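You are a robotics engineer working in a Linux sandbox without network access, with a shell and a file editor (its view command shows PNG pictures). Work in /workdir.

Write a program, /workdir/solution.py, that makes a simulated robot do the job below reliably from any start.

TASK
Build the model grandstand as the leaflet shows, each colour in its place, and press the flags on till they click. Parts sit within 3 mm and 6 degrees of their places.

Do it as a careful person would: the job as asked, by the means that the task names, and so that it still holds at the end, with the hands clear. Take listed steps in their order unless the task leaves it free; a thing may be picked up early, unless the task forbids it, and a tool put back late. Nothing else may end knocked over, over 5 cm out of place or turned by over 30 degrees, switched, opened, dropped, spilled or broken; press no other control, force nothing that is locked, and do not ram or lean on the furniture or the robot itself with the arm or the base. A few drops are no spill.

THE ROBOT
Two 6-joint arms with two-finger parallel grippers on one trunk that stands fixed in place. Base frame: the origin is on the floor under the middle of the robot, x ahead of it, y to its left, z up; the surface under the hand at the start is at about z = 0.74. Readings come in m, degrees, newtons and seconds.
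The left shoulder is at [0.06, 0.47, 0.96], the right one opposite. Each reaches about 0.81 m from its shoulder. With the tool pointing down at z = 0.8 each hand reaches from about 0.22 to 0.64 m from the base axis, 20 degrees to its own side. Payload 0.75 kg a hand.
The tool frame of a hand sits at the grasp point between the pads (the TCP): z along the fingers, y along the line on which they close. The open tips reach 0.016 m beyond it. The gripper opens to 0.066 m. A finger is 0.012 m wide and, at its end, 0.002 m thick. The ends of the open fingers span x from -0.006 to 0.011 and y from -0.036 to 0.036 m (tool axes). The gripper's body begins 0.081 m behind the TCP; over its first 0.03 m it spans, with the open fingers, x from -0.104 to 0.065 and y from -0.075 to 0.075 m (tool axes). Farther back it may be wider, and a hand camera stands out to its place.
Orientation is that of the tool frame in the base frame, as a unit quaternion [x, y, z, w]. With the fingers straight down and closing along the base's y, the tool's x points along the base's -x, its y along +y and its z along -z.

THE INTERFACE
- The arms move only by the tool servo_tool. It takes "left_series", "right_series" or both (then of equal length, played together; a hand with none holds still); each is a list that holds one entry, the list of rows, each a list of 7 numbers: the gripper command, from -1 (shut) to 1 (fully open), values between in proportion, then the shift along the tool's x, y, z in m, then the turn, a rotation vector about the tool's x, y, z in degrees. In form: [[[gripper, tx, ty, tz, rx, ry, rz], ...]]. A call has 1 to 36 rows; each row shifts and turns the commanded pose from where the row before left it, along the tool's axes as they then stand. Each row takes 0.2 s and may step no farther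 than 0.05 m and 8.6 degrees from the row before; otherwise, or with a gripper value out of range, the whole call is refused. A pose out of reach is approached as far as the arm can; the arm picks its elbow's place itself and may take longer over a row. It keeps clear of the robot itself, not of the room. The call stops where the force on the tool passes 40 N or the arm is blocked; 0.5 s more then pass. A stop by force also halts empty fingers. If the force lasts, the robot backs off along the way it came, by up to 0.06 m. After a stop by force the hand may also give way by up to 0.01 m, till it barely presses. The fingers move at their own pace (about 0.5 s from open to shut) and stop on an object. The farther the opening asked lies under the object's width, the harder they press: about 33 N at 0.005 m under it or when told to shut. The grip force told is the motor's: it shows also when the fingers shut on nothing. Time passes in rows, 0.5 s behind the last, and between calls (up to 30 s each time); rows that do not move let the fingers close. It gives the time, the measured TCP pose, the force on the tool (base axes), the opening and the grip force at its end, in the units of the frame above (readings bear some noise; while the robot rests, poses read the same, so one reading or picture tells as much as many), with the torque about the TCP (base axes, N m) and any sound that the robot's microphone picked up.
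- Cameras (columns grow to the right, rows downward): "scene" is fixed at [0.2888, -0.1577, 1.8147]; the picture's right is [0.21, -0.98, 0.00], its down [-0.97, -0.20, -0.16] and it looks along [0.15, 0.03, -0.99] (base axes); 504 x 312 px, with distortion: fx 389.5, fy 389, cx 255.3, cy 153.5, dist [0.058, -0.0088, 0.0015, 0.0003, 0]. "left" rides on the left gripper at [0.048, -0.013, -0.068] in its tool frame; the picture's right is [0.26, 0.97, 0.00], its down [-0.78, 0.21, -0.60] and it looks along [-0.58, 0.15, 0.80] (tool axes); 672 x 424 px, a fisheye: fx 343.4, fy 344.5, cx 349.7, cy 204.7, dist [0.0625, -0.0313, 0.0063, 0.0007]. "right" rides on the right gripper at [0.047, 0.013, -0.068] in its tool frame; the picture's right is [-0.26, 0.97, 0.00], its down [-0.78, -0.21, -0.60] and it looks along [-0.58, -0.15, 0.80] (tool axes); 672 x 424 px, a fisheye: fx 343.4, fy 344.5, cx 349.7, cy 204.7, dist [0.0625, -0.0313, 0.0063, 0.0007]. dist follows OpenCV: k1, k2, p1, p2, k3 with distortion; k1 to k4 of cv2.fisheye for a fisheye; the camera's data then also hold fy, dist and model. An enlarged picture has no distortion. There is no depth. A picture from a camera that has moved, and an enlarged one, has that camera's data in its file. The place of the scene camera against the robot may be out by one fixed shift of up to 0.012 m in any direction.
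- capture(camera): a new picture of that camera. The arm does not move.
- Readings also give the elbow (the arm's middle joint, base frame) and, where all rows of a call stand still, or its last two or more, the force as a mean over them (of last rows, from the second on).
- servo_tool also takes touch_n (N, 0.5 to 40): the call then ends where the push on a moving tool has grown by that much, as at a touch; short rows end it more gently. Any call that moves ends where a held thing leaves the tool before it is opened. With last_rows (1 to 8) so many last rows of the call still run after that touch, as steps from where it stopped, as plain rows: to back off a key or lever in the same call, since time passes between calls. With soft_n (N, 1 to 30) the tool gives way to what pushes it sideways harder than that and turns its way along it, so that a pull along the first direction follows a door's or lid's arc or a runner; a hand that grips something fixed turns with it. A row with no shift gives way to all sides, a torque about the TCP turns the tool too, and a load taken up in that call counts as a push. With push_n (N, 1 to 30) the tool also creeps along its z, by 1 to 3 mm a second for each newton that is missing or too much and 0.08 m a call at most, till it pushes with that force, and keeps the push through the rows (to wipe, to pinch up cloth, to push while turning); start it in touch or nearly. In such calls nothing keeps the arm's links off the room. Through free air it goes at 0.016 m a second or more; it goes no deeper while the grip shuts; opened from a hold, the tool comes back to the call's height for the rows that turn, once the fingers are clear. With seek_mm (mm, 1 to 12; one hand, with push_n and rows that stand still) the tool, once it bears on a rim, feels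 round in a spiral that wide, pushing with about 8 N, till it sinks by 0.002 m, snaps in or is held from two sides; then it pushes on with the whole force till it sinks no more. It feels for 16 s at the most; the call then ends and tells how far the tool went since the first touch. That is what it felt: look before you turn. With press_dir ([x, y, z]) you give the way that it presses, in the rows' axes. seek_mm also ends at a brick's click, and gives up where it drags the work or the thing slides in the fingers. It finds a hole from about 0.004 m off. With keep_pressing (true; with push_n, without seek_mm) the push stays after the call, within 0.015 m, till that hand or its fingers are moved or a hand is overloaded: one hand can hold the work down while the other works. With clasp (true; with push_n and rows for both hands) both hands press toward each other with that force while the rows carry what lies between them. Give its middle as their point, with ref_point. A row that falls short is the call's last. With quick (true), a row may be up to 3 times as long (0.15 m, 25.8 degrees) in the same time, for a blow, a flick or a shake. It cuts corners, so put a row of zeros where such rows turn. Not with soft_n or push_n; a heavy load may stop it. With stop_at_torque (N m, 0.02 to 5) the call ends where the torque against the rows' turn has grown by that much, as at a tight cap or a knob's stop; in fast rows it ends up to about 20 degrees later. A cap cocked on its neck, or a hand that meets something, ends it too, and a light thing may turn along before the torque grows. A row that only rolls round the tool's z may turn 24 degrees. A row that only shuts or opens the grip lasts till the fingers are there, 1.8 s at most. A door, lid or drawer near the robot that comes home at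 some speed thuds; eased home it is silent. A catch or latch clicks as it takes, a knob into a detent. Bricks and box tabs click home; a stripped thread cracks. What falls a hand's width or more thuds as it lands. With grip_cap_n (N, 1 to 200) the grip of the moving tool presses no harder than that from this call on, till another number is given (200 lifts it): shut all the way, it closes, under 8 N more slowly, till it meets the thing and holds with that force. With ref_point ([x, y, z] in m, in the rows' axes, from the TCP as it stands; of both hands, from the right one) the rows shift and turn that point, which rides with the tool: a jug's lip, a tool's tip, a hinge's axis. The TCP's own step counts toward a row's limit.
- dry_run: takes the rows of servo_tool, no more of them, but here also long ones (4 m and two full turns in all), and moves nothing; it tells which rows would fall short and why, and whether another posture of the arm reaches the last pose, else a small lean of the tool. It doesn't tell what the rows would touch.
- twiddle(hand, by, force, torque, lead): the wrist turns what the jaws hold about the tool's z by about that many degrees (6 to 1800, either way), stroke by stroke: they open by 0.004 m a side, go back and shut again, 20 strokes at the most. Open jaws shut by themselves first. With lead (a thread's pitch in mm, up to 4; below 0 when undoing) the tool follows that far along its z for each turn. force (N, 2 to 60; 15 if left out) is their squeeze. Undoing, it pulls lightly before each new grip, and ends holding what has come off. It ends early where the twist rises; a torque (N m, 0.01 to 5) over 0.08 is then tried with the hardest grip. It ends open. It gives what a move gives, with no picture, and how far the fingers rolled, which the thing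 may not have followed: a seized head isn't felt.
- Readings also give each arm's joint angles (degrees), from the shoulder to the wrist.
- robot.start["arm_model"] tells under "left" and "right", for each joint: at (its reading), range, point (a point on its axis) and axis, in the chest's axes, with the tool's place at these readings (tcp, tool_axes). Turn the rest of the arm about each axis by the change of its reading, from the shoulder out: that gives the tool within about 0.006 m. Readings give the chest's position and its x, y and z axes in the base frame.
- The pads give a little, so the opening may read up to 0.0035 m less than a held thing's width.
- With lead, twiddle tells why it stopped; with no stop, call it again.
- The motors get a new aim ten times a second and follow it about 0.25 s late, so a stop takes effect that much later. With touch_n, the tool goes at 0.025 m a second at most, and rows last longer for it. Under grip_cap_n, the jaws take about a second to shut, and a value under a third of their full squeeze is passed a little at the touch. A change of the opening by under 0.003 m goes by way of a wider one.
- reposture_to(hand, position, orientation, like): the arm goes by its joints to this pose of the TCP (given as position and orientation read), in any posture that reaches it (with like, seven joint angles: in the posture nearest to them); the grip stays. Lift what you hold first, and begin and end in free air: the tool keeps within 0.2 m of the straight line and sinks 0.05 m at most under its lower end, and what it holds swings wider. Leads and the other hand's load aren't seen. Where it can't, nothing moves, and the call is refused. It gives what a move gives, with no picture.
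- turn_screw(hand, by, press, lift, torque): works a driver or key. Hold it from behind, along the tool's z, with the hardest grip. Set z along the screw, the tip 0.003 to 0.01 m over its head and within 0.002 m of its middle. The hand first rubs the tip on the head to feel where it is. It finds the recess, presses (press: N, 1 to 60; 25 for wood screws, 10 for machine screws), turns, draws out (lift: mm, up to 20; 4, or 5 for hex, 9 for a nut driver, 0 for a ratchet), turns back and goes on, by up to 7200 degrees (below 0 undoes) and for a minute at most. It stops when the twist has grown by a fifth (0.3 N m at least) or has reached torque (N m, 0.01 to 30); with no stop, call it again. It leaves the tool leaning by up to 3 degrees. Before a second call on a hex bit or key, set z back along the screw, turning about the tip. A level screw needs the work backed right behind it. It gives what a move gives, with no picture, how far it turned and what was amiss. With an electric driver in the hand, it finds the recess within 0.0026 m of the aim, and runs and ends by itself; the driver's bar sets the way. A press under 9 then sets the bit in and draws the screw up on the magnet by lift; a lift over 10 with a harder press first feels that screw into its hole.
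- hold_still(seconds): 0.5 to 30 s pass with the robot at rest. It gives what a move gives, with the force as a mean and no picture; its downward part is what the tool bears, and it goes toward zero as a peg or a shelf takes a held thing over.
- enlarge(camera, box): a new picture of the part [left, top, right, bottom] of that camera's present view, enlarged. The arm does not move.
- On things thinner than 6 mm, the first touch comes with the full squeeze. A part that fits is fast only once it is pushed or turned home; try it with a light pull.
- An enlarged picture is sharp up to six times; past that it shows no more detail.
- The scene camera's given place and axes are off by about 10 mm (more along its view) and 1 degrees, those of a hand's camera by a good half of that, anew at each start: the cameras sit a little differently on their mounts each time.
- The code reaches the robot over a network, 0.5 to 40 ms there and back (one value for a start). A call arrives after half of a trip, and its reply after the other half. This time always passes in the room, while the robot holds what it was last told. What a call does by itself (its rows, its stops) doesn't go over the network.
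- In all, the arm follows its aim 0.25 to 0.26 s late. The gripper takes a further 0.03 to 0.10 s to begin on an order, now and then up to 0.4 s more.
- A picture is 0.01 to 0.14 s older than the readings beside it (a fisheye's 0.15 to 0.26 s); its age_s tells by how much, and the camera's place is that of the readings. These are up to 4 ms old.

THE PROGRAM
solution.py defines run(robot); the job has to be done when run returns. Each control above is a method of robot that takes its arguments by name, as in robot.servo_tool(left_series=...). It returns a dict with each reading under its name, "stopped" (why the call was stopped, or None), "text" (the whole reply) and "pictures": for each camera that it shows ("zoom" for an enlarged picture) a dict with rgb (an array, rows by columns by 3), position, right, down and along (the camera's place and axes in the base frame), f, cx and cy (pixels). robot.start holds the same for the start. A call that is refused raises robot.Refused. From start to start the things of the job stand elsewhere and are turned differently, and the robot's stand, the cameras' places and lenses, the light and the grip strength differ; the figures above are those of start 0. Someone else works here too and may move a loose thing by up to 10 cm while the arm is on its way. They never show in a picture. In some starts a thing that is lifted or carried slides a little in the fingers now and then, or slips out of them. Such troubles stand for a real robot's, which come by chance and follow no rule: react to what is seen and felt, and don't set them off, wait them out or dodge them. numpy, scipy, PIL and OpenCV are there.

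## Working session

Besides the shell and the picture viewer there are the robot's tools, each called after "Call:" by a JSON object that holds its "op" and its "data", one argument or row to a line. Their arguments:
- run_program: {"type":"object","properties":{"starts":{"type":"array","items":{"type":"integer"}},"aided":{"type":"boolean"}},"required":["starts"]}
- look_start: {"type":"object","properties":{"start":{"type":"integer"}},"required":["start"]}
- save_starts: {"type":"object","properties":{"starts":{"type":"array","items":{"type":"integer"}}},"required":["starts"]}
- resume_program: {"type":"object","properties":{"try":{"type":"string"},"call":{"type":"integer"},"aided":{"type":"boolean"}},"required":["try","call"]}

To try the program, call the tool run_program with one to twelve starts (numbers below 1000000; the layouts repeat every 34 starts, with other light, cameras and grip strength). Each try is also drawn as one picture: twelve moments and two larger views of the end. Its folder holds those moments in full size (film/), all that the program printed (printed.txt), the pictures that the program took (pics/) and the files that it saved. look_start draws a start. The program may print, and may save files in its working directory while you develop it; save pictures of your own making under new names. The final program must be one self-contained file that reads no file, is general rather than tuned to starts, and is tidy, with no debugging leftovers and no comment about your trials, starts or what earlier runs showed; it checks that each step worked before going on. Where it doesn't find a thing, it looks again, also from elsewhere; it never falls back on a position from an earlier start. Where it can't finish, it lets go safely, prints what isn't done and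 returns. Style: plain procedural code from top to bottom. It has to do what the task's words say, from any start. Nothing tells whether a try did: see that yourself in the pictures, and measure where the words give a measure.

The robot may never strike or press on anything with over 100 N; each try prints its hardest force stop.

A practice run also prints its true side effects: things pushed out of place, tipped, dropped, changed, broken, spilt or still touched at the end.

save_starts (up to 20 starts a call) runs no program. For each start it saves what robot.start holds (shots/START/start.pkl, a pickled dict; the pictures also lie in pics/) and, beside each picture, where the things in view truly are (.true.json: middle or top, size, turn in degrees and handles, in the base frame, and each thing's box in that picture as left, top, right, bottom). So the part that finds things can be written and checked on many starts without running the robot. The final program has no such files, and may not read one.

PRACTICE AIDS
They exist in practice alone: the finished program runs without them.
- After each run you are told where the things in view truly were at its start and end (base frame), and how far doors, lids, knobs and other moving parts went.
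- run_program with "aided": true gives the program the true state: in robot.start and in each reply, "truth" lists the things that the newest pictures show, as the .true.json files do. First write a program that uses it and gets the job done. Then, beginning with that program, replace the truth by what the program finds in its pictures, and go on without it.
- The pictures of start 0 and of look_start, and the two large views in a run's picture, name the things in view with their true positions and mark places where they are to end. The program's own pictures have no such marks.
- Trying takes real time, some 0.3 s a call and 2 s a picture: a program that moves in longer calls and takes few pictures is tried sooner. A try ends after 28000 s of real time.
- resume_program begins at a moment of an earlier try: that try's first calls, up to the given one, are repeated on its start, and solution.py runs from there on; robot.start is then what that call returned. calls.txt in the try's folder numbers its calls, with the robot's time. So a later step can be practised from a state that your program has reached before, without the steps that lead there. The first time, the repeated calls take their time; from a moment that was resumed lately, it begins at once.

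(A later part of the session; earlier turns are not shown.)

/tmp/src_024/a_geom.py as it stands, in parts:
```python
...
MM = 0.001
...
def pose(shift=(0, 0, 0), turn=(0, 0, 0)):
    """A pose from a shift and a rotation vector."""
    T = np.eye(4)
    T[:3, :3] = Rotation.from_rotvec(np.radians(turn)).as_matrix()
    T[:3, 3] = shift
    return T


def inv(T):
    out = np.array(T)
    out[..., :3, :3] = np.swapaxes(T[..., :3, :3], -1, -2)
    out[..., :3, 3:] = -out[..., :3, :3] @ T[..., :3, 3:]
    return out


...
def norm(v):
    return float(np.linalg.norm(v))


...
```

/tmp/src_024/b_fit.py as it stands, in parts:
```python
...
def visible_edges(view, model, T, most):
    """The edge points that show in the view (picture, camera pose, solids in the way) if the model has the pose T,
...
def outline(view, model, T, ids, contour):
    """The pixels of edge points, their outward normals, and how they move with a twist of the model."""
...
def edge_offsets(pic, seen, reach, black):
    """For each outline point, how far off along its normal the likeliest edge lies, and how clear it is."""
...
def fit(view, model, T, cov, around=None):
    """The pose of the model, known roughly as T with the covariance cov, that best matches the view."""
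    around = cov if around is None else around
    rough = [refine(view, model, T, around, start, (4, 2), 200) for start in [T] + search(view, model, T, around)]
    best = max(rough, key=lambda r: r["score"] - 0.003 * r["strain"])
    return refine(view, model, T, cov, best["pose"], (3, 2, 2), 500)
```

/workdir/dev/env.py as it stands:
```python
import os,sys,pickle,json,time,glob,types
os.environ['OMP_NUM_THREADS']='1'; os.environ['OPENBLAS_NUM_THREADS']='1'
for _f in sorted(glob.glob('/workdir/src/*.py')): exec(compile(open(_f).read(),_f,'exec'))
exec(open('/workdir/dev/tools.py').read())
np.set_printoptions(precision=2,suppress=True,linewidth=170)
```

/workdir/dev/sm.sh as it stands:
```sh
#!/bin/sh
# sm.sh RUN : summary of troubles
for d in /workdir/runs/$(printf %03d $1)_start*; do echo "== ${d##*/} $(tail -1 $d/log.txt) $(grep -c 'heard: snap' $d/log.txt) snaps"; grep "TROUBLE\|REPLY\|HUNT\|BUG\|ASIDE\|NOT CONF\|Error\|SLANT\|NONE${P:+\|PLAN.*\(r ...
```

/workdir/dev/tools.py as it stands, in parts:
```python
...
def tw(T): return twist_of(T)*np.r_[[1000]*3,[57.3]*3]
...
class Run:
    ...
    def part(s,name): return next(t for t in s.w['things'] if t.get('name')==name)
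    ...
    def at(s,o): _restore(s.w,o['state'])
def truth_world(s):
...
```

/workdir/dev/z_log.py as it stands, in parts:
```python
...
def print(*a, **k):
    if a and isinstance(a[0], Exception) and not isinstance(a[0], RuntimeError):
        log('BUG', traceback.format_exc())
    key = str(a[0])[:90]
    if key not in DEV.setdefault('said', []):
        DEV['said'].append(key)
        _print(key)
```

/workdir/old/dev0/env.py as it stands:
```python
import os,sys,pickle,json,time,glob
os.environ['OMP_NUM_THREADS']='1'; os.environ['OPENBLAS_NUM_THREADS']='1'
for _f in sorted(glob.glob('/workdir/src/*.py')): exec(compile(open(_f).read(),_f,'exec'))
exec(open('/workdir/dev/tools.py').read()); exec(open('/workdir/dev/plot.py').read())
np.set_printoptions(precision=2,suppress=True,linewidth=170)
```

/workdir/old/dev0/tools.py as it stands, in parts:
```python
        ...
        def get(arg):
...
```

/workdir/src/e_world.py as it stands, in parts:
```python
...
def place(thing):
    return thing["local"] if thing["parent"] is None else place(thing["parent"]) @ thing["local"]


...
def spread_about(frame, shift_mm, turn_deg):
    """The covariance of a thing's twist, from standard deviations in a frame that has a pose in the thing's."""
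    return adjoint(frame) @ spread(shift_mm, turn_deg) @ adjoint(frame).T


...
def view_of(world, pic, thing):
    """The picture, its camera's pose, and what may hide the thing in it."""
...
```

```bash
cd /workdir; ls runs | grep 026; N=16 dev/sm.sh 26
```

```text
026_start1
026_start10
026_start11
026_start12
026_start15
026_start16
026_start17
026_start18
026_start19
026_start2
026_start7
026_start8
== 026_start1 1501 2982.2 cpu 586 0 snaps
 106 146.3 TROUBLE INJECTED middle frame [51.03 -102.81 70.52]
 108 150.0 TROUBLE a part has slipped from the fingers
 126 189.7 HUNT middle frame False 
 183 301.7 HUNT middle frame False 
 207 356.4 TROUBLE the middle frame is not to be seen
 330 636.3 TROUBLE the middle frame is not to be seen
 381 708.8 TROUBLE the right frame doesn't go in
 421 759.8 TROUBLE the right frame doesn't go in
 422 760.7 ASIDE
 436 787.3 HUNT right frame True [-162.09 -58.17 -17.78 -0.02 -0.02 -0.92]
 519 927.8 TROUBLE the wall doesn't go in
 671 1162.9 TROUBLE INJECTED front left post [65.97 -80.18 164.66]
 673 1170.1 TROUBLE a part has slipped from the fingers
 689 1204.9 HUNT front left post False 
 751 1364.3 HUNT front left post True [63.92 -74.4 28.84 91.59 82.05 50.86]
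 813 1520.5 TROUBLE the front left post doesn't go in
== 026_start10  945 1697.0 cpu 244 2 snaps
 373 617.5 TROUBLE INJECTED orange figure [11.17 -19.77 124.95]
 375 620.4 TROUBLE a part has slipped from the fingers
 386 642.4 HUNT orange figure True [-77.23 -87.96 -10.14 30.25 -108.11 -109.44]
 497 824.7 TROUBLE INJECTED yellow board [-41.33 -102.02 133.03]
 498 826.1 REPLY right None heard: thud
 499 828.8 TROUBLE a part has slipped from the fingers
 515 863.4 HUNT yellow board True [-49.07 -97.03 26.67 -125.42 -3.04 -126.56]
== 026_start11  719 1259.3 STEP back right post 0 snaps
 232 363.3 NOT CONFIRMED white row
 232 363.3 TROUBLE the white row doesn't sit right
 240 382.7 HUNT white row True [-4.07 2.59 37.52 0.47 -6.86 0.31]
 279 451.4 TROUBLE INJECTED blue row [-58.24 236.26 59.53]
 281 456.3 TROUBLE a part has slipped from the fingers
 298 494.4 HUNT blue row True [-56.55 235.55 -18.53 -0.02 -4.14 -0.1]
 333 551.1 PLAN yellow figure NONE
 333 551.1 PLAN yellow figure right 15.2 pad [0.2 -2.53 18.78] w 11.4 tilt 18 az 78 park [497. -90. 823. -0. -0. 0.] SLANT
 333 551.1 PLAN yellow figure right 15.2 pad [0.2 -2.53 18.78] w 11.4 tilt 18 az 78 park [497. -90. 823. -0. -0. 0.] SLANT
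 333 551.1 PLAN yellow figure right 27.6 pad [1.03 -3. 16.36] w 15.6 tilt 1 az -134 rest [302. -117. 753. -30. 110. -110.] SLANT
 333 551.1 PLAN yellow figure NONE
 353 626.3 PLAN yellow figure right 27.6 pad [1.03 -3. 16.36] w 15.6 tilt 1 az -134 rest [302. -117. 753. -30. 110. -110.] SLANT
 366 653.5 PLAN yellow figure right 18.6 pad [0.54 -3.52 17.87] w 15.6 tilt 0 az 7 rest [302. -116. 753. -30. 110. -110.] SLANT
 630 1082.5 TROUBLE INJECTED back left post [31.48 111.27 125.42]
 632 1087.6 TROUBLE a part has slipped from the fingers
 642 1105.3 HUNT back left post True [47.87 119.28 10.53 -1.74 104.4 0.62]
== 026_start12 1021 1949.1 cpu 308 2 snaps
 60 102.5 TROUBLE INJECTED left frame [18.08 58.5 59.98]
 62 105.1 TROUBLE a part has slipped from the fingers
 78 145.7 HUNT left frame True [18.21 58.84 0.12 -0. -0.06 0.53]
 218 366.1 REPLY left stopped in row 8 (left hand): the held thing left the tool; the commanded pose is now the measured one stopp
 218 366.1 TROUBLE the left arm was stopped: stopped in row 8 (left hand): the held thing left the tool; the commanded pose is now
 229 382.9 HUNT white row True [-144.63 279.29 -9.14 2.18 -179.41 0.03]
 267 467.4 TROUBLE the white row is no longer where it was
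 275 481.8 HUNT white row True [-163.13 -0.33 -3.42 -164.16 -42.24 -40.14]
 275 481.8 PLAN white row left 16.6 pad [0.47 -0.64 1.63] w 25.0 tilt 21 az -18 hand [328. 85. 927. 90. 56. -146.] SLANT
 292 514.6 PLAN white row left 9.4 pad [0.26 -0.97 0.8] w 25.0 tilt 21 az -17 hand [328. 85. 927. 90. 56. -146.] SLANT
 509 867.4 REPLY right stopped in row 8 (right hand): the held thing left the tool; the commanded pose is now the measured one sto
 509 867.4 TROUBLE the right arm was stopped: stopped in row 8 (right hand): the held thing left the tool; the commanded pose is n
 526 905.9 HUNT wall False 
 557 974.0 TROUBLE the wall is not to be seen
 601 1071.2 HUNT wall False 
 613 1104.3 HUNT wall True [-20.5 -289.71 82.12 179.92 -0.02 0.55]
== 026_start15 1002 1921.5 cpu 306 0 snaps
 183 290.8 TROUBLE the red row is no longer where it was
 191 304.9 HUNT red row True [-104.21 280.14 -18.27 -0.07 1.71 -0.08]
 338 540.2 TROUBLE INJECTED green figure [-174.71 -41.83 26.7]
 339 541.5 REPLY right None heard: thud, thud
 340 547.5 TROUBLE a part has slipped from the fingers
 356 583.3 HUNT green figure False 
 388 664.5 TROUBLE the green figure is not to be seen
 421 752.1 TROUBLE the green figure is not to be seen
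 421 752.1 PLAN orange figure NONE
 421 752.1 PLAN orange figure NONE
 421 752.1 PLAN wall NONE
 442 818.3 PLAN orange figure right 14.2 pad [-0.1 -0.95 20.33] w 17.0 tilt 28 az -130 rest [307. -135. 746. -0. 0. -180.] SLANT
 455 848.4 PLAN orange figure right 1.0 pad [-1.79 -0.07 22.05] w 17.0 tilt 28 az -130 build SLANT
 726 1259.3 TROUBLE INJECTED front right post [89.6 -349.11 82.64]
 728 1264.6 TROUBLE a part has slipped from the fingers
 745 1306.1 HUNT front right post False 
== 026_start16  950 1667.0 cpu 246 2 snaps
 222 346.3 TROUBLE INJECTED white row [5.47 44.4 91.2]
 224 349.4 TROUBLE a part has slipped from the fingers
 238 377.4 HUNT white row True [-102.28 39.41 -3.65 4.64 -154.26 -0.01]
 238 377.4 PLAN white row left 16.2 pad [0.1 14.4 4.02] w 25.3 tilt 13 az 179 hand [400. 90. 930. 69. -69. 69.] SLANT
 250 403.8 PLAN white row left 10.0 pad [-0.02 14.49 6.27] w 25.3 tilt 14 az 178 hand [397. -72. 935. 56. -146. 90.] SLANT
 772 1253.8 TROUBLE INJECTED roof [36.07 292.59 90.66]
 773 1255.7 REPLY left None heard: thud
 774 1260.7 TROUBLE a part has slipped from the fingers
 790 1312.7 HUNT roof False 
== 026_start17  747 1205.1 PLAN roof left 0.5 pad [ 0.07  0.34 17.06] w 16.0 tilt 29 az -90 build   0 snaps
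== 026_start18  955 1764.4 cpu 281 2 snaps
 813 1324.4 NOT CONFIRMED wall
 827 1380.0 HUNT wall False 
 857 1472.6 TROUBLE the wall is not to be seen
 889 1563.2 TROUBLE the wall is not to be seen
== 026_start19 1002 1757.1 cpu 240 2 snaps
 192 290.5 TROUBLE the red row is no longer where it was
 200 302.3 HUNT red row True [-104.03 280.1 -8.29 0.21 173.11 0.33]
 227 356.6 TROUBLE the red row has shifted in the fingers
 268 428.6 TROUBLE the red row has shifted in the fingers
 277 446.6 ASIDE
 291 474.3 HUNT red row True [-160.82 111.9 -3.55 4.13 -154.37 1.96]
== 026_start2  793 1332.7   fit 793 L base plate score 0.46 n 123 strain 0.5 d [ 1.34  1.87 -2.01  0.18 -0.07  0.08] sd [0.41 0.56 1.21 0.31 0.17 0.14] 0 snaps
 194 316.5 TROUBLE INJECTED red row [-20.54 100.34 95.93]
 196 320.2 TROUBLE a part has slipped from the fingers
 213 356.4 HUNT red row True [-98.71 130.54 -13.05 1.33 -5.24 -21.6]
 282 477.6 TROUBLE the blue row is no longer where it was
 293 497.0 HUNT blue row True [-49.91 280.08 -17.96 -0.02 -0.04 -0.11]
 365 615.4 TROUBLE the green figure is no longer where it was
 379 648.8 HUNT green figure True [-125.53 19.54 -17.91 -0.4 -0.09 -82.49]
 777 1295.0 TROUBLE INJECTED left flag [-117.08 -3.16 193.51]
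 778 1296.3 REPLY left None heard: thud
 779 1299.1 TROUBLE a part has slipped from the fingers
== 026_start7  790 1265.4    drive l 23 free miss [ 0.51  1.39 -0.07] 0.51 F [-8.8  4.1  2.1] w 8.8 0 snaps
 192 302.9 TROUBLE the fingers don't get to the red row
 209 325.2 TROUBLE the red row has shifted in the fingers
 234 373.1 TROUBLE the fingers don't get to the red row
 239 380.0 TROUBLE the red row is no longer where it was
 247 395.1 HUNT red row True [-161.71 52.69 -18.83 5.82 1.45 -149.89]
 354 578.5 TROUBLE INJECTED yellow figure [-1.34 -250.99 115.25]
 355 579.7 REPLY right None heard: thud
 356 583.4 TROUBLE a part has slipped from the fingers
 373 615.3 HUNT yellow figure False 
 547 891.6 NOT CONFIRMED wall
 547 891.6 TROUBLE the wall doesn't sit right
 594 964.4 NOT CONFIRMED wall
 594 964.4 TROUBLE the wall doesn't sit right
== 026_start8  822 1560.6 cpu 304 0 snaps
 247 390.8 TROUBLE the blue row is no longer where it was
 258 410.4 HUNT blue row True [-50.19 279.98 -18.17 -0.02 -0.85 0.03]
 418 670.4 TROUBLE INJECTED wall [-0.6 -233.29 204.73]
 419 672.2 REPLY right None heard: thud
 420 676.9 TROUBLE a part has slipped from the fingers
 437 711.7 HUNT wall False 
 468 788.6 TROUBLE the wall is not to be seen
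 500 864.8 TROUBLE the wall is not to be seen
 808 1499.1 HUNT wall False 
```

```bash
cd /workdir; free -g | head -2; du -sh runs/026_start1/data.pkl; cat dev/lg.sh; for s in 15 19 8 2; do echo == $s; grep -n "pin.*row" runs/026_start$s/log.txt | cut -c1-170; done; dev/lg.sh 26 15 178 186 | cut -c1-220
```

```text
               total        used        free      shared  buff/cache   available
Mem:               3           0           3           0           0           3
217M	runs/026_start1/data.pkl
#!/bin/sh
# lg.sh RUN START from to [pattern to drop]
awk -v a=$3 -v b=$4 '$1>=a && $1<=b' /workdir/runs/$(printf %03d $1)_start$2/log.txt | grep -v "${5:-XXXX}" | sed 's/  */ /g; s/\[ /[/g; s/ \]/]/g' | cut -c1-${W:-140}
== 15
71:  32   60.3 pin 32 white row True [-176.  109.   -8.] [-176.43  110.79  -19.47    0.19   -0.21   -0.31]
87:  40   69.3 pin 40 red row True [-104.  282.   -8.] [-104.52  280.38  -18.29   -2.8     0.16 -179.95]
89:  41   69.3 pin 41 blue row True [-32. 263.  -8.] [-32.24 262.49 -19.02  -3.97   0.08 178.92]
== 19
47:  32   59.2 pin 32 white row True [-195.  360.   -8.] [-196.49  362.19  -21.89    0.46    0.76   -7.89]
69:  46   70.4 pin 46 red row True [-103.  269.   -8.] [-104.16  263.43  -13.44   -2.71    0.18 -179.96]
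71:  47   70.4 pin 47 blue row True [-51. 282.  -8.] [-49.09 280.27 -18.31  -0.04  -4.44   0.03]
== 8
47:  32   59.9 pin 32 red row True [-105.  280.   -8.] [-103.54  281.56  -19.59    0.12    0.64    0.02]
49:  33   59.9 pin 33 white row True [-185.  167.   -8.] [-186.12  166.78  -18.42   -0.19    0.7    14.26]
63:  40   70.2 pin 40 blue row True [-48. 277.  -8.] [ -49.31  280.56  -17.65   10.79    0.58 -179.59]
== 2
63:  41   69.5 pin 41 red row True [-103.  282.   -8.] [-105.72  280.45  -17.97    0.      0.96   -0.06]
65:  42   69.5 pin 42 blue row True [-50. 281.  -8.] [-52.48 280.31 -18.26   5.75  -0.19 179.89]
89:  54   93.1 pin 54 white row True [-170.  179.   -8.] [-170.39  177.56  -17.77   -0.87   -0.15 -165.2 ]
 179 277.0 fit 178 R kit score 0.75 n 173 strain 0.7 d [0.21 -0.29 0.51 0.02 -0.14 0.01] sd [0.47 0.25 0.55 0.1 0.16 0.14]
 179 277.0 fit 178 R base plate score 0.86 n 161 strain 0.8 d [0.08 -0.01 -0.32 -0.08 0. -0.03] sd [0.11 0.05 0.15 0.07 0.1 0.05]
 179 277.0 fit 179 L kit score 0.73 n 481 strain 0.1 d [-0.06 -0.04 0.04 0.01 0. 0.01] sd [0.25 0.22 0.17 0.04 0.05 0.05]
 179 277.0 fit 179 L base plate score 0.91 n 292 strain 0.2 d [-0.01 -0.03 -0.03 0.01 0.01 0.] sd [0.16 0.15 0.1 0.03 0.03 0.05]
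 179 277.0 fit 178 R right frame score 0.69 n 318 strain 3.1 d [1.33 1.26 0.15 0.25 -0.51 0.13] sd [0.24 0.14 0.28 0.18 0.35 0.1]
 179 277.0 fit 179 L right frame score 0.86 n 354 strain 2.8 d [0.06 -0.08 -0.45 0.04 -0.01 -0.03] sd [0.21 0.15 0.06 0.13 0.12 0.08]
 179 277.0 off right frame [-0.04 -0.29 0.05 0.09 -0.03 0.12]
 179 277.0 STEP red row
 179 277.0 PLAN red row left 4.2 pad [0. 28.8 9.] w 24.0 tilt 15 az 96 build 
 180 283.0 drive r 19 free miss [0.98 -0.47 1.24] 0.24 F [6. 1.8 2.3] w 25.7
 181 284.0 fingers l 44.0 -> 43.8
 182 290.8 drive l 29 free miss [0.82 0.68 0.17] 0.10 F [0.8 0.2 3.1] w 43.8
 183 290.8 fit 183 L kit score 0.97 n 47 strain 0.3 d [-0.76 -0.48 0.16 -0.16 0.15 -0.03] sd [1.97 1.97 1.96 0.28 0.17 0.26]
 183 290.8 fit 183 L base plate score 0.00 n 0 strain 0.0 d [0. 0. 0. 0. 0. 0.] sd [1.97 1.97 1.97 0.28 0.17 0.26]
 183 290.8 fit 183 L red row score 0.41 n 500 strain 10.1 d [-2.73 2.5 2.47 0.72 -0.25 0.15] sd [0.2 0.67 0.58 0.21 0.54 0.08]
 183 290.8 fit 183 L red row score 0.44 n 500 strain 6.4 d [0.76 -0.89 -0.59 -0.13 -10.05 -0.07] sd [0.31 1.11 1.01 0.39 1.14 0.07]
 183 290.8 TROUBLE the red row is no longer where it was
 183 290.8 STEP red row
 184 295.2 drive l 16 free miss [-0.13 -2.28 3.99] 0.39 F [7.1 -2.3 1.8] w 43.8
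 184 295.2 hunting red row [365.92 255.86 755.1]
 185 299.2 drive l 14 free miss [-0.03 -0.45 -1.53] 0.46 F [-7.3 -1.4 1.1] w 43.8
 186 300.2 fingers l 66.0 -> 65.8
```

```bash
cd /workdir; cat src/b_fit.py; cat dev/v.py
```

```text
# ---------------------------------------------------------------- fitting models to pictures

WAYS = 12


def smooth(pic):
    if "smooth" not in pic:
        pic["smooth"] = cv2.GaussianBlur(pic["rgb"].astype(np.float32), (0, 0), 0.8)
    return pic["smooth"]


def edge_maps(pic, level):
    """How much each pixel, or its neighbourhood of 2 ** level pixels, looks like an edge of each direction."""
    maps = pic.setdefault("edge maps", {})
    if not maps:
        image = cv2.GaussianBlur(smooth(pic), (0, 0), 0.7)
        gx, gy = cv2.Sobel(image, -1, 1, 0, scale=0.125), cv2.Sobel(image, -1, 0, 1, scale=0.125)
        ones = np.ones((1, 3), np.float32)
        xx, yy, xy = cv2.transform(gx * gx, ones), cv2.transform(gy * gy, ones), cv2.transform(gx * gy, ones)
        size, angle = cv2.cartToPolar(xx - yy, 2 * xy)
        size = size / (size + np.float32(30))
        cos, sin = size * np.cos(angle), size * np.sin(angle)
        full = []
        for k in range(WAYS):
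            c, s = np.float32(np.cos(2 * np.pi * k / WAYS)), np.float32(np.sin(2 * np.pi * k / WAYS))
            full.append(np.clip((cos * c + sin * s - 0.6 * size) * 640, 0, 255).astype(np.uint8))
        maps[0] = np.array(full)
    if level not in maps:
        finer = edge_maps(pic, level - 1)
        wide = [cv2.addWeighted(cv2.dilate(m, np.ones((3, 3), np.uint8)), 0.6, m, 0.4, 0) for m in finer]
        maps[level] = np.array([cv2.pyrDown(m) for m in wide])
    return maps[level]


def darkness(pic, level=0):
    maps = pic.setdefault("dark maps", {})
    if level not in maps:
        maps[level] = cv2.pyrDown(darkness(pic, level - 1)) if level else np.clip(np.log(110 / (smooth(pic).max(-1) + 5)), 0, 1)
    return maps[level]


def thinned(ids, most):
    return ids[np.linspace(0, len(ids) - 1, min(len(ids), most)).astype(int)], max(1, len(ids) / most)


def visible_edges(view, model, T, most):
    """The edge points that show in the view (picture, camera pose, solids in the way) if the model has the pose T,
    which of them lie on its contour, and the length of edge that each stands for."""
    pic, camera, blockers = view
    eye = moved(inv(T), camera[:3, 3])
    to_eye = unit(eye - model["at"])
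    f1, f2 = np.sum(to_eye * model["n1"], 1), np.sum(to_eye * model["n2"], 1)
    contour = (f1 > 0) != (f2 > 0)
    P = moved(inv(camera) @ T, model["at"])
    shows = contour | (model["crease"] & (np.minimum(f1, f2) > 0.12))
    shows &= (P[:, 2] > 0.01) & in_picture(pic, to_pixels(pic, P), 3) & (np.abs(np.sum(to_eye * model["way"], 1)) < 0.97)
    ids, thinning = thinned(np.flatnonzero(shows), 3 * most)
    ids = ids[~shaded(model["solids"], eye, model["at"][ids], -0.1 * MM)]
    ids = ids[~shaded(blockers, camera[:3, 3], moved(T, model["at"][ids] + 1.5 * MM * to_eye[ids]))]
    ids, further = thinned(ids, most)
    return ids, contour[ids], model["length"][ids] * thinning * further


def outline(view, model, T, ids, contour):
    """The pixels of edge points, their outward normals, and how they move with a twist of the model."""
    pic, M = view[0], inv(view[1]) @ T
    at = model["at"][ids]
    P = moved(M, at)
    uv = to_pixels(pic, P)
    D = np.stack([(to_pixels(pic, P + 1e-5 * axis) - uv) / 1e-5 for axis in M[:3, :3].T], -1)
    along = np.einsum("nij,nj->ni", D, model["way"][ids])
    normal = unit(along)[:, ::-1] * (1, -1)
    inward = np.where(contour[:, None], -unit(model["n1"][ids] + model["n2"][ids]), model["dark"][ids])
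    normal *= np.where(np.einsum("ni,nij,nj->n", normal, D, inward) > 0, -1, 1)[:, None]
    return dict(uv=uv, normal=normal, J=np.concatenate([D, np.cross(at[:, None], D)], -1), scale=np.linalg.norm(along, axis=1),
                signed=model["dark"][ids].any(1), noise=np.hypot(0.45, 0.1 * MM * pic["f"] / np.linalg.norm(P, axis=1)))


def edge_offsets(pic, seen, reach, black):
    """For each outline point, how far off along its normal the likeliest edge lies, and how clear it is."""
    steps = np.arange(-reach - 1, reach + 1.01, 0.5)
    line = seen["uv"][:, None] + steps[:, None] * seen["normal"][:, None]
    side = (seen["normal"][:, ::-1] * (1, -1))[:, None]
    profile = sum(sample(smooth(pic), line + k * side) for k in (-1.2, 0, 1.2)) / 3
    change = profile[:, 2:] - profile[:, :-2]
    size = np.where(seen["signed"][:, None] & (change.sum(-1) < 0), 0, np.linalg.norm(change, axis=-1))
    if black:
        dark = sample(darkness(pic), line)
        size *= np.clip(0.5 + 10 * (dark[:, :-2] - dark[:, 2:]), 0.1, 1)
    before, middle, after = size[:, :-2], size[:, 1:-1], size[:, 2:]
    clear = middle ** 2 / (middle ** 2 + 40) * (middle >= before) * (middle > after)
    merit = clear * np.sqrt(middle / (size.max(1, keepdims=True) + 1e-6)) * np.exp(-(steps[2:-2] / reach) ** 2)
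    best = merit.argmax(1)
    pick = np.arange(len(best)), best
    shift = 0.25 * (before[pick] - after[pick]) / np.minimum(before[pick] - 2 * middle[pick] + after[pick], -1e-6)
    return steps[2:-2][best] + np.clip(shift, -0.25, 0.25), clear[pick]


def refine(view, model, T, cov, now, reaches, most):
    """Draws the model from the pose `now` onto the nearest edges; T and cov are what was believed before."""
    ids, contour, length = visible_edges(view, model, now, most)
    if len(ids) < 12:
        return dict(pose=T, cov=cov, score=0.0, count=len(ids), strain=0.0, explains=0.0)
    prior = np.linalg.inv(cov)
    for reach in reaches:
        seen = outline(view, model, now, ids, contour)
        reach = round(reach * max(1, np.median(seen["noise"]) / 0.7))
        offset, clear = edge_offsets(view[0], seen, reach, "black" in model)
        J = np.einsum("ni,nij->nj", seen["normal"], seen["J"])
        gap, x = twist_of(inv(now) @ T), np.zeros(6)
        share = min(0.5, 40 / len(ids)) / seen["noise"] ** 2
        for width in reach * np.array([1, 0.7, 0.5, 0.35, 0.35]):
            w = clear * share / (1 + ((offset - J @ x) / width) ** 2) ** 2
            info = J.T @ (J * w[:, None]) + prior
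            x = np.linalg.solve(info, J.T @ (w * offset) + prior @ gap)
        now = now @ from_twist(x)
    match = clear * np.exp(-((offset - J @ x) / (2.2 * seen["noise"])) ** 2)
    gap = twist_of(inv(now) @ T)
    return dict(pose=now, cov=np.linalg.inv(info), score=match.mean(), count=len(ids), strain=gap @ prior @ gap,
                explains=(match - 0.4) @ (length * seen["scale"]))


def search(view, model, T, cov, tries=1500, keep=3):
    """The poses within the prior that best cover edges of the picture, by annealed sampling."""
    ids, contour, _ = visible_edges(view, model, T, 160)
    if len(ids) < 12:
        return []
    pic, seen, root = view[0], outline(view, model, T, ids, contour), np.linalg.cholesky(cov)
    G = (seen["J"] @ root).reshape(-1, 6)
    gains, axes = np.linalg.eigh(G.T @ G / len(ids))
    gains = np.sqrt(np.maximum(gains, 1e-9))
    if gains.max() < 0.7:
        return []
    root, G = root @ axes, (G @ axes).astype(np.float32)
    way = np.round(np.arctan2(seen["normal"][:, 1], seen["normal"][:, 0]) / np.pi * WAYS).astype(int) % WAYS
    Z = RANDOM.normal(size=(2 * tries, 6))
    for stage, level in enumerate(np.repeat(np.arange(int(np.clip(np.log2(gains.max() / 2), 0, 3)), -1, -1), 2)):
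        if stage:
            Z = Z[RANDOM.choice(len(Z), tries, p=chance)]
            Z = Z + RANDOM.normal(size=Z.shape) * np.minimum(2.0 ** level / gains, 0.5) * RANDOM.uniform(0.1, 1, (tries, 1))
        maps = edge_maps(pic, level)
        uv = ((Z.astype(np.float32) @ G.T).reshape(len(Z), -1, 2) + seen["uv"].astype(np.float32)) / 2 ** level
        u, v = np.moveaxis(np.clip((uv + 0.5).astype(int), 0, np.array(maps.shape[:0:-1]) - 1), -1, 0)
        merit = maps[way, v, u].mean(1) / 255 - 0.004 * np.sum(Z * Z, 1)
        if "black" in model:
            dark, out = darkness(pic, level), 1.5 * seen["normal"]
            merit += 2 * (sample(dark, uv - out) - sample(dark, uv + out)).mean(1)
        chance = 1 / (np.argsort(np.argsort(-merit)) + 0.02 * tries) ** 2
        chance /= chance.sum()
    found = []
    for z in Z[np.argsort(-merit)[:tries // 2]]:
        if len(found) < keep and all(norm((z - other) * gains) > 3 for other in found):
            found.append(z)
    return [T @ from_twist(root @ z) for z in found]


def fit(view, model, T, cov, around=None):
    """The pose of the model, known roughly as T with the covariance cov, that best matches the view."""
    around = cov if around is None else around
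    rough = [refine(view, model, T, around, start, (4, 2), 200) for start in [T] + search(view, model, T, around)]
    best = max(rough, key=lambda r: r["score"] - 0.003 * r["strain"])
    return refine(view, model, T, cov, best["pose"], (3, 2, 2), 500)
exec(open('/workdir/dev/env.py').read())
# usage: run start idx[:thing,thing] ...
R=Run(int(sys.argv[1]),int(sys.argv[2])); ims=[]
for a in sys.argv[3:]:
    i=int(a.split(':')[0]); pic=R.pic(i); w=R.w
    later=[o for o in R.obs if o.get('index') is not None and o['index']>i]
    fits=[o for o in R.obs if o.get('index')==i and o.get('thing')]
    im=big(pic,1).copy(); plain=a.endswith('p')
    if not a.endswith(':'):
        for o in {o['thing']:o for o in fits}.values():
            R.at(o); t=R.part(o['thing']); draw(im,view_of(w,pic,t),t['shape'],o['pose'],(255,0,255) if t is not w['kit'] and t is not w['plate'] else (0,255,255),most=500)
        R.pic(i); arm=pic['camera']['parent']['parent']
        draw(im,(pic,place(pic['camera']),[]),finger_tips(arm['width']),place(arm['hand']),(0,255,0))
    if im.shape[0]!=672: im=np.vstack([im,np.zeros((672-im.shape[0],672,3),np.uint8)])
    cv2.putText(im,str(i),(5,20),0,0.7,(255,255,0),2); ims.append(im)
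n=len(ims)
tile(ims,min(n,2 if n<=4 else 3),scale=1.0 if n<=2 else 0.8 if n<=4 else 0.66)
```

```bash
cd /workdir; df -h /workdir | tail -1; du -sh runs; python dev/v.py 26 19 45: 46 47 193: 196: 200:
```

```text
/dev/vda        252G   13G   69G  16% /
11G	runsTraceback (most recent call last):
  File "/workdir/dev/v.py", line 5, in <module>
    i=int(a.split(':')[0]); pic=R.pic(i); w=R.w
                                ~~~~~^^^
  File "<string>", line 53, in pic
KeyError: 193
```

```bash
cd /workdir; W=200 dev/lg.sh 26 19 186 230 'kit \|base plate'
```

```text
 186 276.5 drive r 6 free miss [1.1 -0.57 -0.48] 0.14 F [1.7 2.1 -5.5] w 25.9
 188 276.5 fit 187 R right frame score 0.68 n 266 strain 0.8 d [0.68 0.28 0.22 0.39 -0.74 0.08] sd [0.32 0.13 0.42 0.16 0.42 0.1]
 188 276.5 fit 188 L right frame score 0.67 n 397 strain 8.8 d [-0.49 -0.04 -1.28 0.13 0.7 0.02] sd [0.18 0.17 0.09 0.14 0.14 0.09]
 188 276.5 off right frame [0.33 0.19 0.06 0.1 -0.03 0.1]
 188 276.5 STEP red row
 188 276.5 PLAN red row left 2.4 pad [0. 14.4 6.5] w 24.0 tilt 30 az 92 build 
 189 282.4 drive r 17 free miss [-0.32 0.53 0.38] 0.31 F [6.1 1.3 4.1] w 25.9
 190 283.3 fingers l 44.0 -> 44.0
 191 290.5 drive l 31 free miss [-0.92 -0.11 1.27] 0.28 F [0.5 -2. 3.1] w 44.0
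 192 290.5 fit 192 L red row score 0.25 n 500 strain 1.3 d [0.33 -0.25 0.85 -0.78 -0.1 0.02] sd [0.16 0.83 0.6 0.27 0.56 0.12]
 192 290.5 fit 192 L red row score 0.39 n 500 strain 8.3 d [0.88 -5.8 -1.37 -1.02 -9.45 -0.01] sd [0.12 1.09 0.67 0.33 0.59 0.08]
 192 290.5 TROUBLE the red row is no longer where it was
 192 290.5 STEP red row
 193 295.1 drive l 17 free miss [0.18 -0.81 -0.21] 0.35 F [5.4 -2.1 -0.2] w 44.0
 193 295.1 hunting red row [366.5 234.34 759.6]
 194 297.9 drive l 8 free miss [-0.44 0.76 -3.97] 0.60 F [-6.9 0.2 -1.4] w 44.0
 195 298.9 fingers l 66.0 -> 66.0
 198 302.3 drive l 10 free miss [-0.46 -0.34 2.89] 0.54 F [-10.1 -2.2 2.6] w 66.0
 198 302.3 fingers l 66.0 -> 66.0
 200 302.3 HUNT red row True [-104.03 280.1 -8.29 0.21 173.11 0.33]
 200 302.3 PLAN red row left 13.4 pad [0. 14.4 4.] w 24.0 tilt 6 az 1 hand [397. -72. 935. 56. -146. 90.] 
 201 306.8 fingers l 36.0 -> 36.0
 202 311.4 drive l 18 free miss [-0.51 1.97 -0.38] 0.58 F [1.9 -0.4 4.2] w 36.0
 203 311.4 fit 203 L red row score 0.71 n 174 strain 1.2 d [-0.02 0.08 0.52 0.43 1.5 -0.16] sd [0.08 0.17 0.66 0.36 1.24 0.08]
 204 312.9 drive l 2 free miss [1.32 -1.42 0.79] 0.45 F [-5.7 3.3 2.5] w 36.0
 205 314.0 drive l 1 free miss [1.1 0.56 0.14] 0.25 F [0.9 -0.9 -2.4] w 36.0
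 206 316.0 drive l 5 free miss [-0.26 -0.1 -0.05] 0.22 F [-5. 2.9 3.2] w 36.0
 207 316.0 fit 207 L red row score 0.69 n 180 strain 1.5 d [0.03 -0.06 0.13 -0.11 1.46 -0.09] sd [0.06 0.13 0.35 0.19 0.97 0.05]
 208 317.1 fingers l 0.0 -> 23.5
 209 319.0 drive l 5 CONTACT miss [1.02 -1.29 2.05] 0.27 F [-0.7 0.5 -6.9] w 23.4
 210 319.0 fit 210 L red row score 0.69 n 175 strain 1.3 d [-0.06 -0.1 -0.63 0.39 1.56 0.11] sd [0.07 0.17 0.4 0.21 0.82 0.07]
 210 319.0 PLAN red row left 18.7 pad [-0. 14.47 3.32] w 24.0 tilt 5 az -3 hand [392. -75. 933. 123. 0. 76.] 
 212 332.3 drive l 52 free miss [-1.53 -0.72 -0.28] 0.38 F [-3.9 9.5 0.8] w 23.4
 213 333.1 fingers r 44.0 -> 43.9
 214 338.0 drive r 19 free miss [1.34 -0.4 3.59] 0.44 F [8.9 1.7 -4.2] w 43.9
 215 338.0 fit 215 R red row score 0.54 n 500 strain 1.1 d [0.21 -1.07 1.2 -0.41 -0.52 0.06] sd [0.16 0.6 0.28 0.15 0.6 0.07]
 215 338.0 fit 215 R red row score 0.54 n 500 strain 0.2 d [0.32 -0.95 1.3 -0.43 -0.93 0.06] sd [0.19 0.65 0.3 0.16 0.73 0.07]
 216 339.4 drive r 1 free miss [0.17 0.42 -2.58] 0.44 F [1.2 0.4 3.4] w 43.9
 217 340.6 drive r 1 free miss [0.96 -0.24 -1.32] 0.46 F [7.7 2.5 -2.] w 43.9
 218 343.1 drive r 8 free miss [-1.58 -0.37 -3.06] 0.37 F [0.9 -0.5 3.2] w 43.9
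 219 343.1 fit 219 R red row score 0.38 n 388 strain 0.7 d [-0.24 -0.1 0.02 -0.06 0.18 0.06] sd [0.11 0.24 0.09 0.07 0.38 0.06]
 220 344.5 drive r 1 free miss [0.52 -0.13 -0.51] 0.26 F [2. 0.7 -0.4] w 43.9
 221 345.4 fingers r 0.0 -> 23.0
 222 346.5 drive l 1 CONTACT miss [-0. -0. 0.] 0.00 F [0.1 -0.7 -1.] w 23.3
 223 347.5 fingers l 44.0 -> 44.3
 224 349.6 drive l 6 free miss [0.43 0.29 -2.1] 0.28 F [4.3 -12. -4.3] w 44.3
 225 356.6 drive l 30 free miss [0.45 0.47 2.38] 0.73 F [7. -2.2 2.7] w 44.3
 226 356.6 fit 226 R red row score 0.36 n 397 strain 0.5 d [0.27 0.11 0.35 -0.03 0.47 0.2] sd [0.15 0.17 0.1 0.08 0.52 0.08]
 226 356.6 fit 226 R red row score 0.37 n 397 strain 0.0 d [0.23 0.14 0.35 -0.02 1.03 0.21] sd [0.16 0.16 0.1 0.08 0.58 0.08]
 227 356.6 fit 227 R red row score 0.36 n 398 strain 0.9 d [0.25 0.15 0.34 -0.01 0.78 0.22] sd [0.16 0.16 0.1 0.08 0.5 0.08]
 227 356.6 fit 227 R red row score 0.37 n 397 strain 0.1 d [0.22 0.14 0.33 -0.02 1.06 0.22] sd [0.16 0.15 0.1 0.08 0.53 0.08]
 227 356.6 TROUBLE the red row has shifted in the fingers
 228 358.2 STEP red row
 228 358.2 PLAN red row right 6.7 pad [0. 42.94 7.35] w 24.0 tilt 83 az 109 rest [310. 185. 746. 0. -0. 180.] 
 230 368.5 drive r 39 free miss [1.75 -3.56 -2.62] 0.88 F [-5.7 -9.4 5.2] w 23.0
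```

```bash
cd /workdir; python dev/v.py 26 19 45: 46: 192: 197: 200: 203:
```

```text
(no output)
```

View /tmp/m.png

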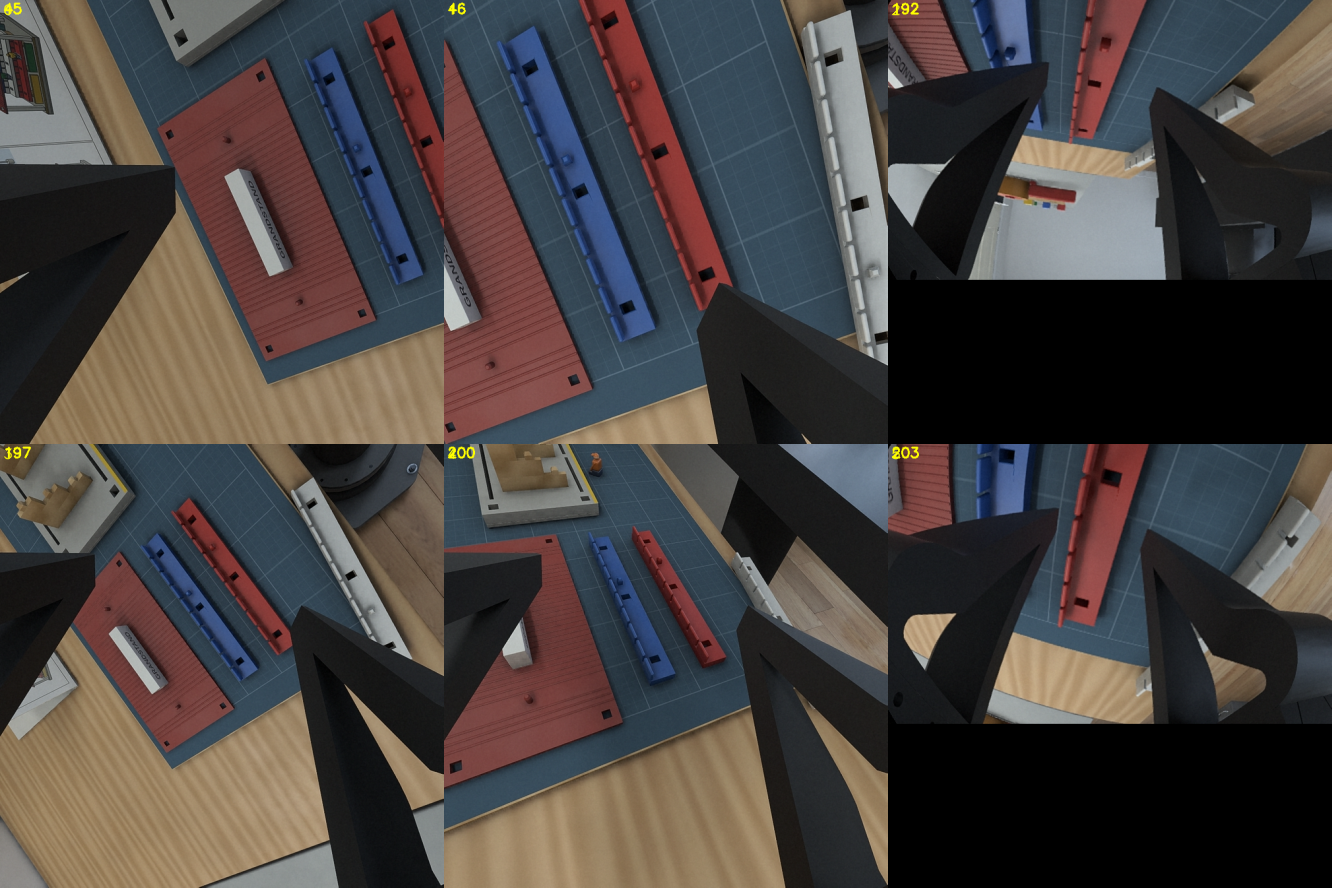

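```bash
cd /workdir; cat > dev/t_rows.py <<'EOF'
exec(open('/workdir/dev/env.py').read())
def stats(view,model,T):
    r=fit(view,model,T,spread_about(pose(model['middle']),(1.5,2,1.5),(0.7,3,0.7)))
    ids,contour,length=visible_edges(view,model,r['pose'],1500); seen=outline(view,model,r['pose'],ids,contour)
    off,clear=edge_offsets(view[0],seen,2,False); m=clear*np.exp(-(off/(2.2*seen['noise']))**2); L=length*seen['scale']
    z=model['at'][ids][:,2]; back=(z>9.5*MM)
    return r,(m[back]@L[back]/max(L[back].sum(),1),L[back].sum(),m[~back]@L[~back]/L[~back].sum(),L[~back].sum(),m@L)
for run,s in eval(sys.argv[1]):
    R=Run(run,s); w=R.w; TW=truth_world(s)
    for o in R.obs:
        if o.get('pin') and 'row' in o['pin'] and o['ok'] and o['index']<100:
            pic=R.pic(o['index']); R.at(o); p=R.part(o['pin']); k=[p is q for q in w['parts']].index(True)
            true=TW['parts'][k]['local']; d=tw(inv(true)@p['local'])
            view=view_of(w,pic,p); T=place(w['kit'])@(p['local'] if norm(d[:3])<5 and abs(d[5])<20 else true)
            out=''
            for F in (np.eye(4),pose(turn=(0,0,180)),pose((0,0,0.009),(0,180,0)),pose((0,0,0.009),(180,0,0))):
                r,st=stats(view,p['shape'],T@F); out+=' | %.2f %4d b%.2f/%d p%.2f/%d'%(r['score'],r['explains'],*st[:4])
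            print(s,o['index'],o['pin'][:3],'BAD' if norm(d[:3])>5 or abs(d[5])>20 else 'ok ',out,flush=True)
EOF
(python dev/t_rows.py "[(26,s) for s in (1,8,10,12,15,16,18)]" > /tmp/a.txt 2>&1 &  python dev/t_rows.py "[(26,19)]+[(24,s) for s in (0,3,4,6,13,14)]" > /tmp/b.txt 2>&1; wait); cat /tmp/a.txt /tmp/b.txt
```

```text
1 32 red ok   | 0.81  671 b0.81/594 p0.83/998 | 0.41  290 b0.04/617 p0.80/1295 | 0.48   64 b0.54/436 p0.41/1306 | 0.79  525 b0.08/26 p0.82/1287
1 33 whi ok   | 0.76  356 b0.82/594 p0.57/671 | 0.44   80 b0.24/718 p0.58/959 | 0.77  372 b0.89/403 p0.58/962 | 0.64  157 b0.11/26 p0.57/949
1 34 blu ok   | 0.79  556 b0.81/511 p0.76/975 | 0.39  107 b0.10/618 p0.63/1247 | 0.62  338 b0.56/455 p0.62/1254 | 0.73  306 b0.25/1 p0.65/1239
8 32 red ok   | 0.80  701 b0.82/587 p0.85/985 | 0.42  324 b0.05/609 p0.84/1279 | 0.64  250 b0.76/421 p0.50/956 | 0.79  557 b0.06/26 p0.84/1271
8 33 whi ok   | 0.86  958 b0.88/687 p0.91/1222 | 0.45  511 b0.07/705 p0.87/1606 | 0.64  734 b0.36/494 p0.87/1610 | 0.84  756 b0.13/19 p0.88/1598
8 40 blu BAD  | 0.73  378 b0.83/670 p0.51/897 | 0.52  284 b0.11/671 p0.58/1364 | 0.82  492 b0.95/419 p0.59/1371 | 0.73  262 b0.00/0 p0.60/1369
10 32 whi ok   | 0.78  517 b0.81/597 p0.75/792 | 0.33   60 b0.17/426 p0.60/854 | 0.59   79 b0.67/301 p0.39/856 | 0.67  199 b0.18/25 p0.59/904
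10 40 red ok   | 0.83  767 b0.84/652 p0.96/854 | 0.76  871 b0.71/604 p0.94/1269 | 0.94  682 b0.00/0 p0.94/1264 | 0.94  686 b0.00/0 p0.94/1264
10 41 blu ok   | 0.74  657 b0.79/663 p0.84/903 | 0.43  114 b0.43/1077 p0.60/1361 | 0.76  321 b0.03/457 p0.32/1363 | 0.76  332 b0.00/0 p0.31/1360
12 42 red ok   | 0.76  499 b0.86/610 p0.62/989 | 0.42   14 b0.07/459 p0.56/1055 | 0.82  334 b0.98/281 p0.56/1063 | 0.73  178 b0.00/0 p0.57/1062
12 43 whi ok   | 0.77  957 b0.82/719 p0.80/1671 | 0.61  511 b0.66/593 p0.84/795 | 0.87  690 b0.00/0 p0.82/1658 | 0.68  409 b0.88/465 p0.56/1195
12 44 blu ok   | 0.80  703 b0.49/615 p0.78/1285 | 0.73  770 b0.44/1002 p0.85/1287 | 0.90  599 b0.00/0 p0.73/1289 | 0.90  594 b0.18/407 p0.73/1291
15 32 whi ok   | 0.75  623 b0.82/642 p0.84/808 | 0.41   52 b0.41/1034 p0.57/1193 | 0.78  444 b0.90/434 p0.59/1190 | 0.67  227 b0.21/15 p0.60/1180
15 40 red BAD  | 0.84  765 b0.84/649 p0.96/856 | 0.77  876 b0.72/592 p0.94/1271 | 0.94  681 b0.00/0 p0.94/1257 | 0.94  681 b0.00/0 p0.94/1257
15 41 blu ok   | 0.74  755 b0.75/656 p0.79/1345 | 0.46  219 b0.67/693 p0.54/1348 | 0.79  550 b0.00/0 p0.70/1830 | 0.64  404 b0.57/459 p0.64/1347
16 32 red ok   | 0.81  814 b0.83/493 p0.88/1259 | 0.40  479 b0.04/677 p0.86/1569 | 0.61  261 b0.69/453 p0.51/1126 | 0.83  729 b0.19/10 p0.87/1565
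16 33 whi ok   | 0.85  924 b0.88/700 p0.88/1201 | 0.44  374 b0.11/720 p0.76/1569 | 0.58  536 b0.34/536 p0.76/1574 | 0.75  565 b0.12/30 p0.76/1562
16 41 blu ok   | 0.79  687 b0.81/656 p0.86/886 | 0.41   25 b0.37/1067 p0.60/1338 | 0.80  458 b0.88/416 p0.59/1344 | 0.74  260 b0.00/0 p0.60/1340
18 32 red ok   | 0.85  753 b0.87/593 p0.87/997 | 0.45  385 b0.06/616 p0.86/1294 | 0.65  261 b0.74/426 p0.52/967 | 0.83  600 b0.11/26 p0.87/1285
18 33 whi ok   | 0.88  619 b0.87/609 p0.90/659 | 0.52  249 b0.44/903 p0.62/949 | 0.83  425 b0.89/376 p0.66/939 | 0.73  225 b0.07/30 p0.66/925
18 48 blu ok   | 0.88  747 b0.90/593 p0.93/833 | 0.44  150 b0.40/958 p0.66/1263 | 0.86  591 b0.97/373 p0.69/1273 | 0.78  378 b0.00/0 p0.70/1272
19 32 whi BAD  | 0.75  554 b0.74/569 p0.74/1094 | 0.43   24 b0.43/577 p0.41/856 | 0.74  365 b0.08/34 p0.75/1083 | 0.56  333 b0.27/394 p0.74/1099
19 46 red BAD  | 0.84  708 b0.84/638 p0.95/761 | 0.73  716 b0.69/584 p0.86/1199 | 0.90  559 b0.00/0 p0.87/1194 | 0.92  867 b0.90/440 p0.93/1206
19 47 blu ok   | 0.66  588 b0.73/661 p0.82/898 | 0.54  346 b0.10/662 p0.60/1350 | 0.78  356 b0.07/461 p0.35/1356 | 0.76  326 b0.00/0 p0.60/1356
0 32 red ok   | 0.82  672 b0.82/555 p0.81/1044 | 0.39  159 b0.07/652 p0.68/1338 | 0.54  181 b0.62/463 p0.45/1372 | 0.72  381 b0.09/27 p0.69/1332
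0 33 whi ok   | 0.76  344 b0.82/620 p0.52/713 | 0.44   75 b0.27/701 p0.55/1017 | 0.75  369 b0.89/425 p0.56/1020 | 0.58   47 b0.13/27 p0.45/1015
0 40 blu ok   | 0.75  652 b0.81/666 p0.82/905 | 0.69  658 b0.10/670 p0.66/1361 | 0.83  539 b0.10/473 p0.56/1367 | 0.83  535 b0.00/0 p0.56/1363
3 32 whi ok   | 0.82  722 b0.85/739 p0.77/1074 | 0.40  158 b0.04/728 p0.69/1397 | 0.56   42 b0.71/472 p0.30/1070 | 0.75  409 b0.21/34 p0.70/1384
3 39 red ok   | 0.87  761 b0.87/590 p0.96/863 | 0.54  355 b0.70/631 p0.69/1289 | 0.88  617 b0.98/392 p0.70/1297 | 0.82  390 b0.00/0 p0.70/1295
3 40 blu ok   | 0.75  666 b0.81/672 p0.84/899 | 0.44  129 b0.69/670 p0.61/1370 | 0.79  396 b0.02/474 p0.34/1370 | 0.78  374 b0.00/0 p0.34/1367
4 32 red ok   | 0.83  771 b0.84/630 p0.86/1059 | 0.41  214 b0.09/653 p0.71/1378 | 0.52  337 b0.21/477 p0.72/1384 | 0.73  427 b0.02/30 p0.72/1369
4 33 whi BAD  | 0.56  308 b0.68/630 p0.58/705 | 0.59  303 b0.77/910 p0.48/1008 | 0.69  417 b0.90/381 p0.62/1020 | 0.53  259 b0.04/23 p0.41/1011
4 39 blu ok   | 0.73  818 b0.76/617 p0.89/1213 | 0.53  383 b0.65/654 p0.69/761 | 0.91  593 b0.00/0 p0.89/1207 | 0.77  567 b0.76/428 p0.74/1210
6 39 red BAD  | 0.84  754 b0.84/655 p0.95/852 | 0.75  823 b0.70/610 p0.90/1266 | 0.93  652 b0.00/0 p0.92/1260 | 0.93  649 b0.00/0 p0.92/1260
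6 40 whi ok   | 0.83  914 b0.86/586 p0.97/1123 | 0.60  475 b0.69/564 p0.82/748 | 0.84  547 b0.00/0 p0.78/1467 | 0.86  611 b0.95/406 p0.74/1123
6 41 blu ok   | 0.79  872 b0.78/608 p0.90/1277 | 0.60  449 b0.70/585 p0.72/849 | 0.88  647 b0.00/0 p0.90/1289 | 0.83  716 b0.86/403 p0.81/1291
13 32 whi ok   | 0.84  775 b0.89/686 p0.88/894 | 0.47  341 b0.16/706 p0.56/1341 | 0.73  266 b0.89/454 p0.43/1346 | 0.71  256 b0.00/6 p0.59/1338
13 38 red ok   | 0.78  957 b0.83/703 p0.77/1719 | 0.54  416 b0.66/636 p0.69/867 | 0.82  651 b0.00/0 p0.76/1801 | 0.74  533 b0.78/448 p0.68/1308
13 39 blu ok   | 0.75  645 b0.63/686 p0.81/1346 | 0.57  615 b0.67/687 p0.82/1345 | 0.86  612 b0.00/0 p0.81/1343 | 0.81  740 b0.00/0 p0.81/1343
14 33 whi ok   | 0.83  524 b0.78/556 p0.89/633 | 0.49  182 b0.27/698 p0.60/862 | 0.79  386 b0.85/392 p0.65/866 | 0.70  204 b0.04/37 p0.66/851
14 38 blu ok   | 0.70  629 b0.78/667 p0.83/896 | 0.42   65 b0.65/668 p0.57/1364 | 0.75  290 b0.04/470 p0.29/1365 | 0.75  290 b0.00/0 p0.29/1361
14 48 red ok   | 0.71  818 b0.74/687 p0.85/1293 | 0.51  350 b0.61/675 p0.63/860 | 0.84  580 b0.00/5 p0.85/1291 | 0.74  584 b0.72/443 p0.74/1300
```

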